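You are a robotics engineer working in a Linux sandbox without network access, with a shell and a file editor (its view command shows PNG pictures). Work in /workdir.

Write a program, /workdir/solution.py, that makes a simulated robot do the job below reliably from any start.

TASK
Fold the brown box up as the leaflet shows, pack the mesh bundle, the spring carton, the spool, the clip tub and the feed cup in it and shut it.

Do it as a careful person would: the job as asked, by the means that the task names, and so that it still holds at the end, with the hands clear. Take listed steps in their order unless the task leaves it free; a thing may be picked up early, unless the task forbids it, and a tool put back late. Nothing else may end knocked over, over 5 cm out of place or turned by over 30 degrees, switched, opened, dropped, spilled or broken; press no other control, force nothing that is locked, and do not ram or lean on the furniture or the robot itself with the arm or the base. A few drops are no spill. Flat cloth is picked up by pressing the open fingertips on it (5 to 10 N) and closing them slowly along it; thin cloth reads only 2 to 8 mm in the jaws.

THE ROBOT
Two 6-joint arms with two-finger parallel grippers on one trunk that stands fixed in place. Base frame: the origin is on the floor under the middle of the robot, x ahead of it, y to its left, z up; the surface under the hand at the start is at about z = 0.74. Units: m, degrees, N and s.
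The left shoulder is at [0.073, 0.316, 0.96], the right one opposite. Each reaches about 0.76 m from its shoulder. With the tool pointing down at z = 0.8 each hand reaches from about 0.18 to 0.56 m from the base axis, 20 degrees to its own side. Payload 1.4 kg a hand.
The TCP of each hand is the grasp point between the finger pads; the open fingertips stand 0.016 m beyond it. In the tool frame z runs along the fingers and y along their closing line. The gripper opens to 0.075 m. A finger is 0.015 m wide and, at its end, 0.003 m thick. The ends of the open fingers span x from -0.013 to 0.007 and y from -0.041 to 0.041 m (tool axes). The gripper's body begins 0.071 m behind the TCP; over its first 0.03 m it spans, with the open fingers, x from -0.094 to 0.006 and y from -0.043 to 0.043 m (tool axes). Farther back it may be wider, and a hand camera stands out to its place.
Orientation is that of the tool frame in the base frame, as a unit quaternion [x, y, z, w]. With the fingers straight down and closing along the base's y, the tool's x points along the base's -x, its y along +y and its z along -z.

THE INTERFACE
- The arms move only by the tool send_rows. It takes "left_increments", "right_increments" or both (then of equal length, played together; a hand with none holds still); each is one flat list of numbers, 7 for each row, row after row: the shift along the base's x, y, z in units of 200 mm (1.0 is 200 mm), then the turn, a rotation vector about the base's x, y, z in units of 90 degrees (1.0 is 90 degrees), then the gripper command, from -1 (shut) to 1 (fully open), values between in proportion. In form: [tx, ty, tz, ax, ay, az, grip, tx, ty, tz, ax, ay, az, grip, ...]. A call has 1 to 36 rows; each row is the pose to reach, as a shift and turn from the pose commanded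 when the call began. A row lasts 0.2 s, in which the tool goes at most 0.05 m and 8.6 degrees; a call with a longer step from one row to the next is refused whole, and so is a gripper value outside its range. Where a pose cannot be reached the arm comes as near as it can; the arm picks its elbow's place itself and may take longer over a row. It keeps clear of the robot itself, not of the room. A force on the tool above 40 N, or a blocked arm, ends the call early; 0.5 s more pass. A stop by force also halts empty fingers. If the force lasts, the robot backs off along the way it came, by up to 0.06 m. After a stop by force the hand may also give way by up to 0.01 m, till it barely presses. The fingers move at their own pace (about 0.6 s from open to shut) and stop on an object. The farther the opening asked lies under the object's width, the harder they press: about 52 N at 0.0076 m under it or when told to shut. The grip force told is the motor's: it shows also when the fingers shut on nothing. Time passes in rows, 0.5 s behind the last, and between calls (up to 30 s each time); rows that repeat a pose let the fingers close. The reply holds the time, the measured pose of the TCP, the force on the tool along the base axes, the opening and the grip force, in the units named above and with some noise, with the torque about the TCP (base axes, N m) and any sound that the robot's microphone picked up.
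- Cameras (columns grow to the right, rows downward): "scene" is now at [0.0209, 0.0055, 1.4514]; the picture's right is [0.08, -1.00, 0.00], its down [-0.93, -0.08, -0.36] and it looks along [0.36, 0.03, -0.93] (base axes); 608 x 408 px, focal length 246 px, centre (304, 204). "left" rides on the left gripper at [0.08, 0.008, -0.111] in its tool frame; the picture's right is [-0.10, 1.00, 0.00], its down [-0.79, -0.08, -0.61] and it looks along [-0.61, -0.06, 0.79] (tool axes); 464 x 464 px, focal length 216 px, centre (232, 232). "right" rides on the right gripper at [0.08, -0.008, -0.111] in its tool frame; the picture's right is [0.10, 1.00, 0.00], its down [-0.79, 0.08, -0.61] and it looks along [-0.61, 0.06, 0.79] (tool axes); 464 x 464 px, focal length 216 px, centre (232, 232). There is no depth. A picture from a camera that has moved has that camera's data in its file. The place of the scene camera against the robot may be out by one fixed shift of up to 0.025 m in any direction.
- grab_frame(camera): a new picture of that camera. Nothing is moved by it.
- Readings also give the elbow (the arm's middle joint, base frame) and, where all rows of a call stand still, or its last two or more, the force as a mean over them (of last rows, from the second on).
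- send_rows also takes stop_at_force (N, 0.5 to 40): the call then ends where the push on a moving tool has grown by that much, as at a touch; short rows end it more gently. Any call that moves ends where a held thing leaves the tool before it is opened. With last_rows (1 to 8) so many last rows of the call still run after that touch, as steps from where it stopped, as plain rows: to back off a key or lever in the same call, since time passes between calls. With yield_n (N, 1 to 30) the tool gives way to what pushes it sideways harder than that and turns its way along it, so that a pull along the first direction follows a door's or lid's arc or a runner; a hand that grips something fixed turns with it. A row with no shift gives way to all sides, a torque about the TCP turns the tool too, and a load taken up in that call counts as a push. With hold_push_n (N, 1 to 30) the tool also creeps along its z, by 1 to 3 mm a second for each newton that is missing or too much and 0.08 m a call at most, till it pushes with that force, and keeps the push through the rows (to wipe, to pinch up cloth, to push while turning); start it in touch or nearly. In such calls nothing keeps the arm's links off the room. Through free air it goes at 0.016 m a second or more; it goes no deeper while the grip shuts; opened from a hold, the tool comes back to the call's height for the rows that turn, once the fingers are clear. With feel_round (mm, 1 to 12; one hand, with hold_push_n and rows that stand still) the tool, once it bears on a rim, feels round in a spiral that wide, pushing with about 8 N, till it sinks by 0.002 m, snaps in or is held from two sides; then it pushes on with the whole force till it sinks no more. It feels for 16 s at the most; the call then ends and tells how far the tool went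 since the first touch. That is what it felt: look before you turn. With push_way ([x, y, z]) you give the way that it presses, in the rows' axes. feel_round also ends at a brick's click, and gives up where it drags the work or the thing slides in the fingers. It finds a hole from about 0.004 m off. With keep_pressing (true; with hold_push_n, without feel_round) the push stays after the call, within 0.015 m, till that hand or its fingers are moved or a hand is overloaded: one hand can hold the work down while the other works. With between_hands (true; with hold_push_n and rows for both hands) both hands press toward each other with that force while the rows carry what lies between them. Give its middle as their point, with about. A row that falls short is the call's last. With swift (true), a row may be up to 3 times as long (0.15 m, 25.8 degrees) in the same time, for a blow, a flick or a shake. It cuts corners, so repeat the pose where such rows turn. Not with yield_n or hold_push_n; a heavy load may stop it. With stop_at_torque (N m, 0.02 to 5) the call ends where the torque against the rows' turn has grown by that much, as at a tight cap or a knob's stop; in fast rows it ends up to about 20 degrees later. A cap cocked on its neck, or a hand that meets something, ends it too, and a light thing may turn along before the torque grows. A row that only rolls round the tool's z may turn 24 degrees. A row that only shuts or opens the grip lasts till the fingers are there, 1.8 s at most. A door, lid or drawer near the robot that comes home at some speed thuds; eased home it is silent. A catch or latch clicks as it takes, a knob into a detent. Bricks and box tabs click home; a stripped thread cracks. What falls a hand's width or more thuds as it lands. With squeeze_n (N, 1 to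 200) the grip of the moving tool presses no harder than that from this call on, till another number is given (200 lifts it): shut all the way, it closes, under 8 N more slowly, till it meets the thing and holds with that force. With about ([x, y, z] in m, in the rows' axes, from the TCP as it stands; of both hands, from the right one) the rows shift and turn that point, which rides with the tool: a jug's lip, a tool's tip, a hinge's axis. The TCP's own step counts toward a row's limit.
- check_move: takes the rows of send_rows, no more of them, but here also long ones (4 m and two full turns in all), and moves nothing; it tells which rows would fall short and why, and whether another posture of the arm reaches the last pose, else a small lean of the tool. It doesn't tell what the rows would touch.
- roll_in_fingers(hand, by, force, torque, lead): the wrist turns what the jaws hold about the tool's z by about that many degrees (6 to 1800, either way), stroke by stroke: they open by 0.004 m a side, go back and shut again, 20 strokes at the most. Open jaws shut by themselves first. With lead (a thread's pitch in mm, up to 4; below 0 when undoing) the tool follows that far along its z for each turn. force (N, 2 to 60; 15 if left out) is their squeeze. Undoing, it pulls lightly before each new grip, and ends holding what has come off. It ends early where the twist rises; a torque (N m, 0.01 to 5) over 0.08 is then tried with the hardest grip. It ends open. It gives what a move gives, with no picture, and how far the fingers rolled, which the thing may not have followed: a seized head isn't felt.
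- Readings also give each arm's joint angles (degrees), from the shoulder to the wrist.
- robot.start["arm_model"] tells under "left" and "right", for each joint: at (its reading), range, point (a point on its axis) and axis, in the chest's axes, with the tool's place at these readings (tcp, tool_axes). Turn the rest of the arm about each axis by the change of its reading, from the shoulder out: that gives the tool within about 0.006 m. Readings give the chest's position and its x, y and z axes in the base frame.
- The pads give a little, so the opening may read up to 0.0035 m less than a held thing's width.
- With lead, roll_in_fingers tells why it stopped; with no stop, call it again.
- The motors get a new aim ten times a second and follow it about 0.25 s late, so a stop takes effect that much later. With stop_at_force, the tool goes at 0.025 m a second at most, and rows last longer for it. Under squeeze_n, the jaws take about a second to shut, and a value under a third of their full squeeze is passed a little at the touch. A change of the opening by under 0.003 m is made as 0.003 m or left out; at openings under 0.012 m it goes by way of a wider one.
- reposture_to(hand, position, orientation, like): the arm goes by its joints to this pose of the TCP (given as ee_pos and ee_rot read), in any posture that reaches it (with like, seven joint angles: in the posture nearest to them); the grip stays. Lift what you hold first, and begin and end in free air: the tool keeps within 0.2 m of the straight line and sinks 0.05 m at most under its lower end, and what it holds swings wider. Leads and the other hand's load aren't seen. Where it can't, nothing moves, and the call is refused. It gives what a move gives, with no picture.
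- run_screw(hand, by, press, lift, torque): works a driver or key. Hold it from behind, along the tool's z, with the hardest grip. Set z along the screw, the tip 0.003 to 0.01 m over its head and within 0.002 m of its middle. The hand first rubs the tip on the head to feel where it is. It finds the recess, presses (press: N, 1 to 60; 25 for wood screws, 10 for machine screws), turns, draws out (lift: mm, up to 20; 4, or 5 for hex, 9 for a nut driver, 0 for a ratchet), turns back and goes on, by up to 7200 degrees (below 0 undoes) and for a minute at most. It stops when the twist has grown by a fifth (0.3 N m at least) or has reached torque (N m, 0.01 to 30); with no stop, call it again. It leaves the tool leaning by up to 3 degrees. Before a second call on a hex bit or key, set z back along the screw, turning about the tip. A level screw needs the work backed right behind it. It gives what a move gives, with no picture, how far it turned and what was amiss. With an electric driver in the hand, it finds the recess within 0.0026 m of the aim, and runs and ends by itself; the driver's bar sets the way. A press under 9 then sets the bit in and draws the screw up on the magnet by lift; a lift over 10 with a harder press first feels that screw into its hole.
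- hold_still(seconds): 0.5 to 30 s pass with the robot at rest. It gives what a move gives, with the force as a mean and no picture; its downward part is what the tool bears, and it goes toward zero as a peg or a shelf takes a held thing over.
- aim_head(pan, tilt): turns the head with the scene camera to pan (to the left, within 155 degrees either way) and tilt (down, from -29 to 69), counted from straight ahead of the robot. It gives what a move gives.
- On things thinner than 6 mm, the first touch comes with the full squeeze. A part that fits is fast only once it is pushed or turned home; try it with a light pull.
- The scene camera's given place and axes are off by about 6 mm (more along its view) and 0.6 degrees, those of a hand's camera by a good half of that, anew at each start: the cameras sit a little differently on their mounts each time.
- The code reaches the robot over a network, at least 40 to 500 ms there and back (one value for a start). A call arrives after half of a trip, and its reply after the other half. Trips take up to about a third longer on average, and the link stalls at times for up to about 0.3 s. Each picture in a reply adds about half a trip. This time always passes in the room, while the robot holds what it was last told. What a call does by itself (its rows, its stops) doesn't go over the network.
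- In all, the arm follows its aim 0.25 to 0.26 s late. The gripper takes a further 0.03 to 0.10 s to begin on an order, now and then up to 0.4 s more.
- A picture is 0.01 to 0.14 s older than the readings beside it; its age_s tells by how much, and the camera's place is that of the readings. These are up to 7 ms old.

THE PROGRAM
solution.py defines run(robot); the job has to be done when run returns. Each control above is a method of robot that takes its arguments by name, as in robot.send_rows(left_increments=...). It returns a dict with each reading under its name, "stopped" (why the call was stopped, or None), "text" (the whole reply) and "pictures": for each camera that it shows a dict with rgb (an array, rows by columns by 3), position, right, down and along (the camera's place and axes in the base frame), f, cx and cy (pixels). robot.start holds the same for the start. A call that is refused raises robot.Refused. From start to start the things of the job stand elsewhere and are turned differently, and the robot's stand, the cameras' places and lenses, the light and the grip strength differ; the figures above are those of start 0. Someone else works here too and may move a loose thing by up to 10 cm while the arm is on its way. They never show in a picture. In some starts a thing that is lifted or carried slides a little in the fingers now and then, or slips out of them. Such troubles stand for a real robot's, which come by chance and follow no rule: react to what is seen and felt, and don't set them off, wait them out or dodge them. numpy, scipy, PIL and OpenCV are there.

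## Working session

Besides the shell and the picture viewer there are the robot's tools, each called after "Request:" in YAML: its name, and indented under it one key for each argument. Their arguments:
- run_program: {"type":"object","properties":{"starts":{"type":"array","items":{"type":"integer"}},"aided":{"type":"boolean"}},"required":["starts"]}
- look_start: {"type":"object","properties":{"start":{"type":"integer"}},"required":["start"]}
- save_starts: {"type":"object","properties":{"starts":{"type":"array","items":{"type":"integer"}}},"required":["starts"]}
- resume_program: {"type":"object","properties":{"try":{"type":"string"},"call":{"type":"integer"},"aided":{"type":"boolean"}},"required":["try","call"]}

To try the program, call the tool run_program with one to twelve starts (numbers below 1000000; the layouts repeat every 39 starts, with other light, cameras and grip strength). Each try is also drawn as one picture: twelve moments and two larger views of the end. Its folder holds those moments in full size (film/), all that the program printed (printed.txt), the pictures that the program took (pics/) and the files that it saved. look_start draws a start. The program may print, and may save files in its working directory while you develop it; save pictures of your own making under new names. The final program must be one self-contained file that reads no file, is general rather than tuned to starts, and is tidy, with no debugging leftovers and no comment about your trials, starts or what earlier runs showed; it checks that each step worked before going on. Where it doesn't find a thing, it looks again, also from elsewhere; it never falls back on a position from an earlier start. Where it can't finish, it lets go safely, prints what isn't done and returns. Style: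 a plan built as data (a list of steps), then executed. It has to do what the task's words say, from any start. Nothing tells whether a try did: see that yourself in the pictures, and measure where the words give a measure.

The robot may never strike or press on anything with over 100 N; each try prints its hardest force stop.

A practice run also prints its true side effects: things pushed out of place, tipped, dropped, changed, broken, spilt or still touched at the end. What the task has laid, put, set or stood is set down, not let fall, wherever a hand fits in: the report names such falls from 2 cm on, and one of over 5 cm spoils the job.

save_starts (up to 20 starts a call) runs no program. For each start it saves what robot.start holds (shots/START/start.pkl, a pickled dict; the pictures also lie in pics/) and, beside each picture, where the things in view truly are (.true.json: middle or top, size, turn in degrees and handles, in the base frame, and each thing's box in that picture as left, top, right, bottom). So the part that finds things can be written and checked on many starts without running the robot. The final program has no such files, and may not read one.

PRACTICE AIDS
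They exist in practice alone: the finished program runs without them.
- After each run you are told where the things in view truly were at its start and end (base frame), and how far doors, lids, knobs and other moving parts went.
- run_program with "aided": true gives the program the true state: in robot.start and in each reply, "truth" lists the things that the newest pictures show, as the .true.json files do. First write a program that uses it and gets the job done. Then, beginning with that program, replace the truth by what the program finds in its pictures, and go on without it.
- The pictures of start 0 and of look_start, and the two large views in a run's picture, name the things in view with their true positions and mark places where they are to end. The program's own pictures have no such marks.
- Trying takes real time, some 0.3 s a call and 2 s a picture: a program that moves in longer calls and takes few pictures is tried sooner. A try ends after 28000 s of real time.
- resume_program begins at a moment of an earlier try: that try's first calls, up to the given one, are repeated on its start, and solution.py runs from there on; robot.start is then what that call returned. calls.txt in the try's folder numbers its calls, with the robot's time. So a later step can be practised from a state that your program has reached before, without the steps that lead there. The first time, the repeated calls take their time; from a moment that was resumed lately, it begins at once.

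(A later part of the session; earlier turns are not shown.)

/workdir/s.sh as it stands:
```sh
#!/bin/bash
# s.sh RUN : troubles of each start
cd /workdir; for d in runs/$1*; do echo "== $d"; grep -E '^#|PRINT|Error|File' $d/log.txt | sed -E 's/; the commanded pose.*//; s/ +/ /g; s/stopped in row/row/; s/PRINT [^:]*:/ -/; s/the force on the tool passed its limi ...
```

Request:
run_program:
  starts: [0,4,14]
  aided: true

```text
start 0: the program ran to its end; ended at 950 s after 428 calls; force stops 0; side effects: none; picture: runs/098_start0/film.png
truly, at the start (base frame, m): brown box middle [0.38, 0.136, 0.741], turned -176.0 degrees; mesh bundle middle [0.323, 0.534, 0.75], turned 56.0 degrees; brown box inside top [0.38, 0.134, 0.743], turned -176.0 degrees; spring carton middle [0.298, -0.258, 0.753], turned 9.0 degrees; spool middle [0.361, 0.371, 0.752], turned 5.0 degrees; clip tub middle [0.489, 0.439, 0.754], turned 139.0 degrees; feed cup middle [0.405, -0.374, 0.755], turned 1.0 degrees; brown box right back ear middle [0.275, 0.021, 0.741], turned to 0.0 degrees (shut 90.0, open 0.0); brown box right lid wing middle [0.291, -0.085, 0.741], turned to 0.0 degrees (shut 90.0, open 0.0); brown box back wall middle [0.387, 0.028, 0.741], turned to -0.0 degrees (shut 90.0, open 0.0); brown box lid middle [0.394, -0.075, 0.741], turned to 0.0 degrees (shut 90.0, open 0.0); brown box right side middle [0.267, 0.128, 0.741], turned to 0.0 degrees (shut 90.0, open 0.0); brown box lid flap middle [0.401, -0.173, 0.741], turned to 0.0 degrees (shut 90.0, open 0.0); brown box left lid wing middle [0.498, -0.071, 0.741], turned to 0.0 degrees (shut 90.0, open 0.0); brown box left back ear middle [0.5, 0.036, 0.741], turned to 0.0 degrees (shut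 90.0, open 0.0); brown box right front ear middle [0.26, 0.238, 0.741], turned to -0.0 degrees (shut 90.0, open 0.0)
truly, at the end (base frame, m): brown box middle [0.384, 0.102, 0.742], turned -179.0 degrees; mesh bundle middle [0.323, 0.534, 0.75], turned 56.0 degrees; brown box inside top [0.384, 0.101, 0.743], turned -179.0 degrees; spring carton middle [0.483, -0.392, 0.753], turned -1.0 degrees; spool middle [0.437, 0.384, 0.752], turned -10.0 degrees; clip tub middle [0.489, 0.439, 0.754], turned 139.0 degrees; feed cup middle [0.376, -0.401, 0.755], turned 16.0 degrees; brown box inner wall middle [0.381, 0.259, 0.747], turned to 14.7 degrees (shut 90.0, open 0.0); brown box right front ear middle [0.311, 0.187, 0.77], turned to 83.7 degrees (shut 90.0, open 0.0); brown box wall top middle [0.381, 0.235, 0.742], turned to 0.1 degrees (shut 90.0, open 0.0); brown box front wall middle [0.382, 0.211, 0.742], turned to -0.0 degrees (shut 90.0, open 0.0); brown box lid flap middle [0.389, -0.207, 0.742], turned to 0.2 degrees (shut 90.0, open 0.0); brown box left front ear middle [0.45, 0.187, 0.767], turned to 89.3 degrees (shut 90.0, open 0.0); brown box right side middle [0.286, 0.101, 0.762], turned to 73.9 degrees (shut 90.0, open 0.0); brown box right lid wing middle [0.284, -0.114, 0.742], turned to 0.2 degrees (shut 90.0, open 0.0)
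truly, parts that move: brown box right back ear turns from 90 (shut) to 0 (open) degrees: 0 at the start, -23.2 to 0.4 on the way, -5.5 at the end; brown box right lid wing turns from 90 (shut) to 0 (open) degrees: 0 at the start, 0 to 0.2 on the way, 0.2 at the end; brown box back wall turns from 90 (shut) to 0 (open) degrees: -0 at the start, -0.1 to 0.2 on the way, -0 at the end; brown box lid turns from 90 (shut) to 0 (open) degrees: 0 at the start, -0.1 to 1.6 on the way, 0 at the end; brown box right side turns from 90 (shut) to 0 (open) degrees: 0 at the start, 0 to 144.7 on the way, 73.9 at the end; brown box lid flap turns from 90 (shut) to 0 (open) degrees: 0 at the start, 0 to 0.2 on the way, 0.2 at the end; brown box left lid wing turns from 90 (shut) to 0 (open) degrees: 0 at the start, 0 to 0.2 on the way, 0.2 at the end; brown box left back ear turns from 90 (shut) to 0 (open) degrees: 0 at the start, -14.3 to 1.3 on the way, 0.9 at the end

start 4: the program ran to its end; ended at 877 s after 427 calls; force stops 2, the hardest at 40 N; side effects: none; picture: runs/098_start4/film.png
truly, at the start (base frame, m): brown box middle [0.286, -0.059, 0.741], turned -4.0 degrees; mesh bundle middle [0.301, 0.34, 0.75], turned 115.0 degrees; brown box inside top [0.286, -0.058, 0.743], turned -4.0 degrees; spring carton middle [0.361, -0.518, 0.753], turned 166.0 degrees; spool middle [0.393, 0.386, 0.752], turned -105.0 degrees; clip tub middle [0.451, 0.272, 0.754], turned -94.0 degrees; feed cup middle [0.415, -0.327, 0.755], turned 109.0 degrees; brown box lid middle [0.302, 0.151, 0.741], turned to 0.0 degrees (shut 90.0, open 0.0); brown box right lid wing middle [0.405, 0.146, 0.741], turned to 0.0 degrees (shut 90.0, open 0.0); brown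 box lid flap middle [0.309, 0.25, 0.741], turned to 0.0 degrees (shut 90.0, open 0.0); brown box back wall middle [0.294, 0.049, 0.741], turned to -0.0 degrees (shut 90.0, open 0.0); brown box left lid wing middle [0.199, 0.162, 0.741], turned to 0.0 degrees (shut 90.0, open 0.0); brown box right back ear middle [0.406, 0.039, 0.741], turned to 0.0 degrees (shut 90.0, open 0.0); brown box front wall middle [0.278, -0.167, 0.741], turned to -0.0 degrees (shut 90.0, open 0.0); brown box wall top middle [0.276, -0.192, 0.741], turned to -0.0 degrees (shut 90.0, open 0.0); brown box right front ear middle [0.39, -0.178, 0.741], turned to -0.0 degrees (shut 90.0, open 0.0)
truly, at the end (base frame, m): brown box middle [0.374, -0.106, 0.741], turned -4.0 degrees; brown box inside top [0.374, -0.104, 0.743], turned -4.0 degrees; spring carton middle [0.361, -0.518, 0.753], turned 166.0 degrees; feed cup middle [0.417, -0.383, 0.755], turned 108.0 degrees; brown box left side middle [0.279, -0.099, 0.763], turned to 80.3 degrees (shut 90.0, open 0.0); brown box left front ear middle [0.299, -0.188, 0.767], turned to 81.1 degrees (shut 90.0, open 0.0); brown box left back ear middle [0.283, 0.008, 0.762], turned to -7.6 degrees (shut 90.0, open 0.0); brown box back wall middle [0.381, 0.002, 0.742], turned to 0.1 degrees (shut 90.0, open 0.0); brown box right back ear middle [0.477, -0.005, 0.762], turned to -2.3 degrees (shut 90.0, open 0.0); brown box right side middle [0.468, -0.112, 0.763], turned to 80.9 degrees (shut 90.0, open 0.0); brown box front wall middle [0.366, -0.214, 0.742], turned to 0.0 degrees (shut 90.0, open 0.0); brown box wall top middle [0.364, -0.239, 0.742], turned to 1.3 degrees (shut 90.0, open 0.0); brown box inner wall middle [0.364, -0.25, 0.761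], turned to 67.0 degrees (shut 90.0, open 0.0); brown box right front ear middle [0.436, -0.195, 0.767], turned to 86.3 degrees (shut 90.0, open 0.0); brown box lid middle [0.388, 0.105, 0.742], turned to -0.1 degrees (shut 90.0, open 0.0); brown box left lid wing middle [0.285, 0.115, 0.742], turned to 0.2 degrees (shut 90.0, open 0.0)
truly, parts that move: brown box lid turns from 90 (shut) to 0 (open) degrees: 0 at the start, -0.1 to 0.8 on the way, -0.1 at the end; brown box right lid wing turns from 90 (shut) to 0 (open) degrees: 0 at the start, 0 to 0.2 on the way, 0.2 at the end; brown box lid flap turns from 90 (shut) to 0 (open) degrees: 0 at the start, 0 to 0.1 on the way, 0.1 at the end; brown box back wall turns from 90 (shut) to 0 (open) degrees: -0 at the start, -0.7 to 2.3 on the way, 0.1 at the end; brown box left lid wing turns from 90 (shut) to 0 (open) degrees: 0 at the start, 0 to 0.2 on the way, 0.2 at the end; brown box right back ear turns from 90 (shut) to 0 (open) degrees: 0 at the start, -16.8 to 1.2 on the way, -2.3 at the end; brown box front wall turns from 90 (shut) to 0 (open) degrees: -0 at the start, -11.7 to 2.9 on the way, 0 at the end; brown box wall top turns from 90 (shut) to 0 (open) degrees: -0 at the start, -1.4 to 5.7 on the way, 1.3 at the end

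start 14: the program ran to its end; ended at 365 s after 174 calls; force stops 0; side effects: none; picture: runs/098_start14/film.png
truly, at the start (base frame, m): brown box middle [0.508, 0.057, 0.741], turned -169.0 degrees; mesh bundle middle [0.644, 0.272, 0.75], turned -153.0 degrees; brown box inside top [0.508, 0.056, 0.743], turned -169.0 degrees; spring carton middle [0.545, -0.431, 0.753], turned -179.0 degrees; spool middle [0.781, 0.284, 0.752], turned -92.0 degrees; clip tub middle [0.519, 0.432, 0.754], turned 72.0 degrees; feed cup middle [0.347, -0.256, 0.755], turned -164.0 degrees; brown box right front ear middle [0.376, 0.144, 0.741], turned to -0.0 degrees (shut 90.0, open 0.0); brown box right back ear middle [0.418, -0.07, 0.741], turned to 0.0 degrees (shut 90.0, open 0.0); brown box inner wall middle [0.477, 0.212, 0.741], turned to 0.0 degrees (shut 90.0, open 0.0); brown box right lid wing middle [0.448, -0.173, 0.741], turned to 0.0 degrees (shut 90.0, open 0.0); brown box wall top middle [0.482, 0.188, 0.741], turned to -0.0 degrees (shut 90.0, open 0.0); brown box front wall middle [0.487, 0.164, 0.741], turned to -0.0 degrees (shut 90.0, open 0.0); brown box right side middle [0.397, 0.035, 0.741], turned to 0.0 degrees (shut 90.0, open 0.0); brown box back wall middle [0.529, -0.049, 0.741], turned to -0.0 degrees (shut 90.0, open 0.0); brown box lid middle [0.549, -0.15, 0.741], turned to 0.0 degrees (shut 90.0, open 0.0)
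truly, at the end (base frame, m): brown box middle [0.418, 0.112, 0.741], turned -177.0 degrees; mesh bundle middle [0.411, 0.391, 0.75], turned -179.0 degrees; brown box inside top [0.418, 0.111, 0.743], turned -177.0 degrees; spring carton middle [0.416, -0.38, 0.753], turned -179.0 degrees; spool middle [0.458, 0.461, 0.752], turned -91.0 degrees; clip tub middle [0.519, 0.432, 0.754], turned 72.0 degrees; feed cup middle [0.502, -0.382, 0.755], turned -179.0 degrees; brown box right front ear middle [0.298, 0.216, 0.742], turned to 0.1 degrees (shut 90.0, open 0.0); brown box inner wall middle [0.408, 0.27, 0.742], turned to 0.0 degrees (shut 90.0, open 0.0); brown box wall top middle [0.41, 0.245, 0.742], turned to 0.0 degrees (shut 90.0, open 0.0); brown box front wall middle [0.411, 0.22, 0.742], turned to 0.3 degrees (shut 90.0, open 0.0); brown box lid flap middle [0.437, -0.197, 0.742], turned to 0.0 degrees (shut 90.0, open 0.0); brown box right lid wing middle [0.328, -0.108, 0.742], turned to 0.2 degrees (shut 90.0, open 0.0); brown box right side middle [0.305, 0.105, 0.742], turned to 0.4 degrees (shut 90.0, open 0.0)
truly, parts that move: brown box right front ear turns from 90 (shut) to 0 (open) degrees: -0 at the start, -0 to 0.1 on the way, 0.1 at the end; brown box right back ear turns from 90 (shut) to 0 (open) degrees: 0 at the start, 0 to 0.5 on the way, 0.4 at the end; brown box inner wall turns from 90 (shut) to 0 (open) degrees: 0 at the start, 0 to 0 on the way, 0 at the end; brown box right lid wing turns from 90 (shut) to 0 (open) degrees: 0 at the start, 0 to 0.2 on the way, 0.2 at the end; brown box wall top turns from 90 (shut) to 0 (open) degrees: -0 at the start, -0 to -0 on the way, 0 at the end; brown box front wall turns from 90 (shut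) to 0 (open) degrees: -0 at the start, -0 to 0.3 on the way, 0.3 at the end; brown box right side turns from 90 (shut) to 0 (open) degrees: 0 at the start, 0 to 0.5 on the way, 0.4 at the end; brown box back wall turns from 90 (shut) to 0 (open) degrees: -0 at the start, -0 to 0.1 on the way, 0.1 at the end
```

```bash
cd /workdir && ./s.sh 098; grep -h -E "lag|table" runs/098*/log.txt | tr -d '\n' | cut -c1-900
```

```text
== runs/098_start0
#15 crease the inner wall @309 t699
  - the inner wall springs back
  - the inner wall springs back
  - the inner wall springs back
  - the inner wall springs back
  - crease the inner wall; straighten the far side; straighten the near side; raise the front wall; roll the i
#end @428 t950 pics 59
== runs/098_start14
#9 square the blank @115 t228
  - the box did not follow
  - the box did not follow
  - the box did not follow
  - the box did not follow
  - square the blank; start the inner wall's crease; fold the far side up; fold the near side up; square the b
#end @174 t365 pics 42
== runs/098_start4
#9 square the blank @95 t173
  - row 12 (left hand):  40 N 
  - row 10 (left hand):  40 N 
#18 raise the front wall @418 t861
  - out of reach
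  - out of reach
  - out of reach
  - out of reach
 File "solution.py", line 1761, in execute
 File "solution.py", line 1744, in let_go
 File "solution.py", line 448, in go
 File "solution.py", line 445, in follow
 File "solution.py", line 1846, in send
 File "solution.py", line 389, in send
#end @427 t877 pics 63
19:49
  table 210 [ 576   86 -104  320] 390#3 survey the table @31 t75  table 210 [569  75 -80 364] 390   lag 202 120 23 19.0  table 306 [ 701 -147 -248  296] 409#3 survey the table @31 t68  table 310 [ 701 -118 -240  304] 413  table 202 [ 525   84 -372   48] 362#3 survey the table @31 t66  table 202 [ 533   97 -376   44] 369   lag 217 131 25 2.0   lag 295 116 23 24.0
```

```bash
cd /workdir && ls && wc -l src/*
```

```text
__pycache__
e.py
edlib.py
exp_shut.py
g.sh
l.sh
lay.py
m.py
mk.sh
off.py
old
pics
runs
s.sh
shots
solution.py
src
start0
v.py
  210 src/00_head.py
   66 src/05_box.py
  237 src/10_rig.py
  236 src/20_see.py
   98 src/25_things.py
  181 src/30_moves.py
  231 src/35_handle.py
  166 src/40_fold.py
   37 src/45_ears.py
  155 src/50_front.py
   92 src/60_lid.py
   58 src/70_plan.py
  102 src/dev.py
 1869 total
```

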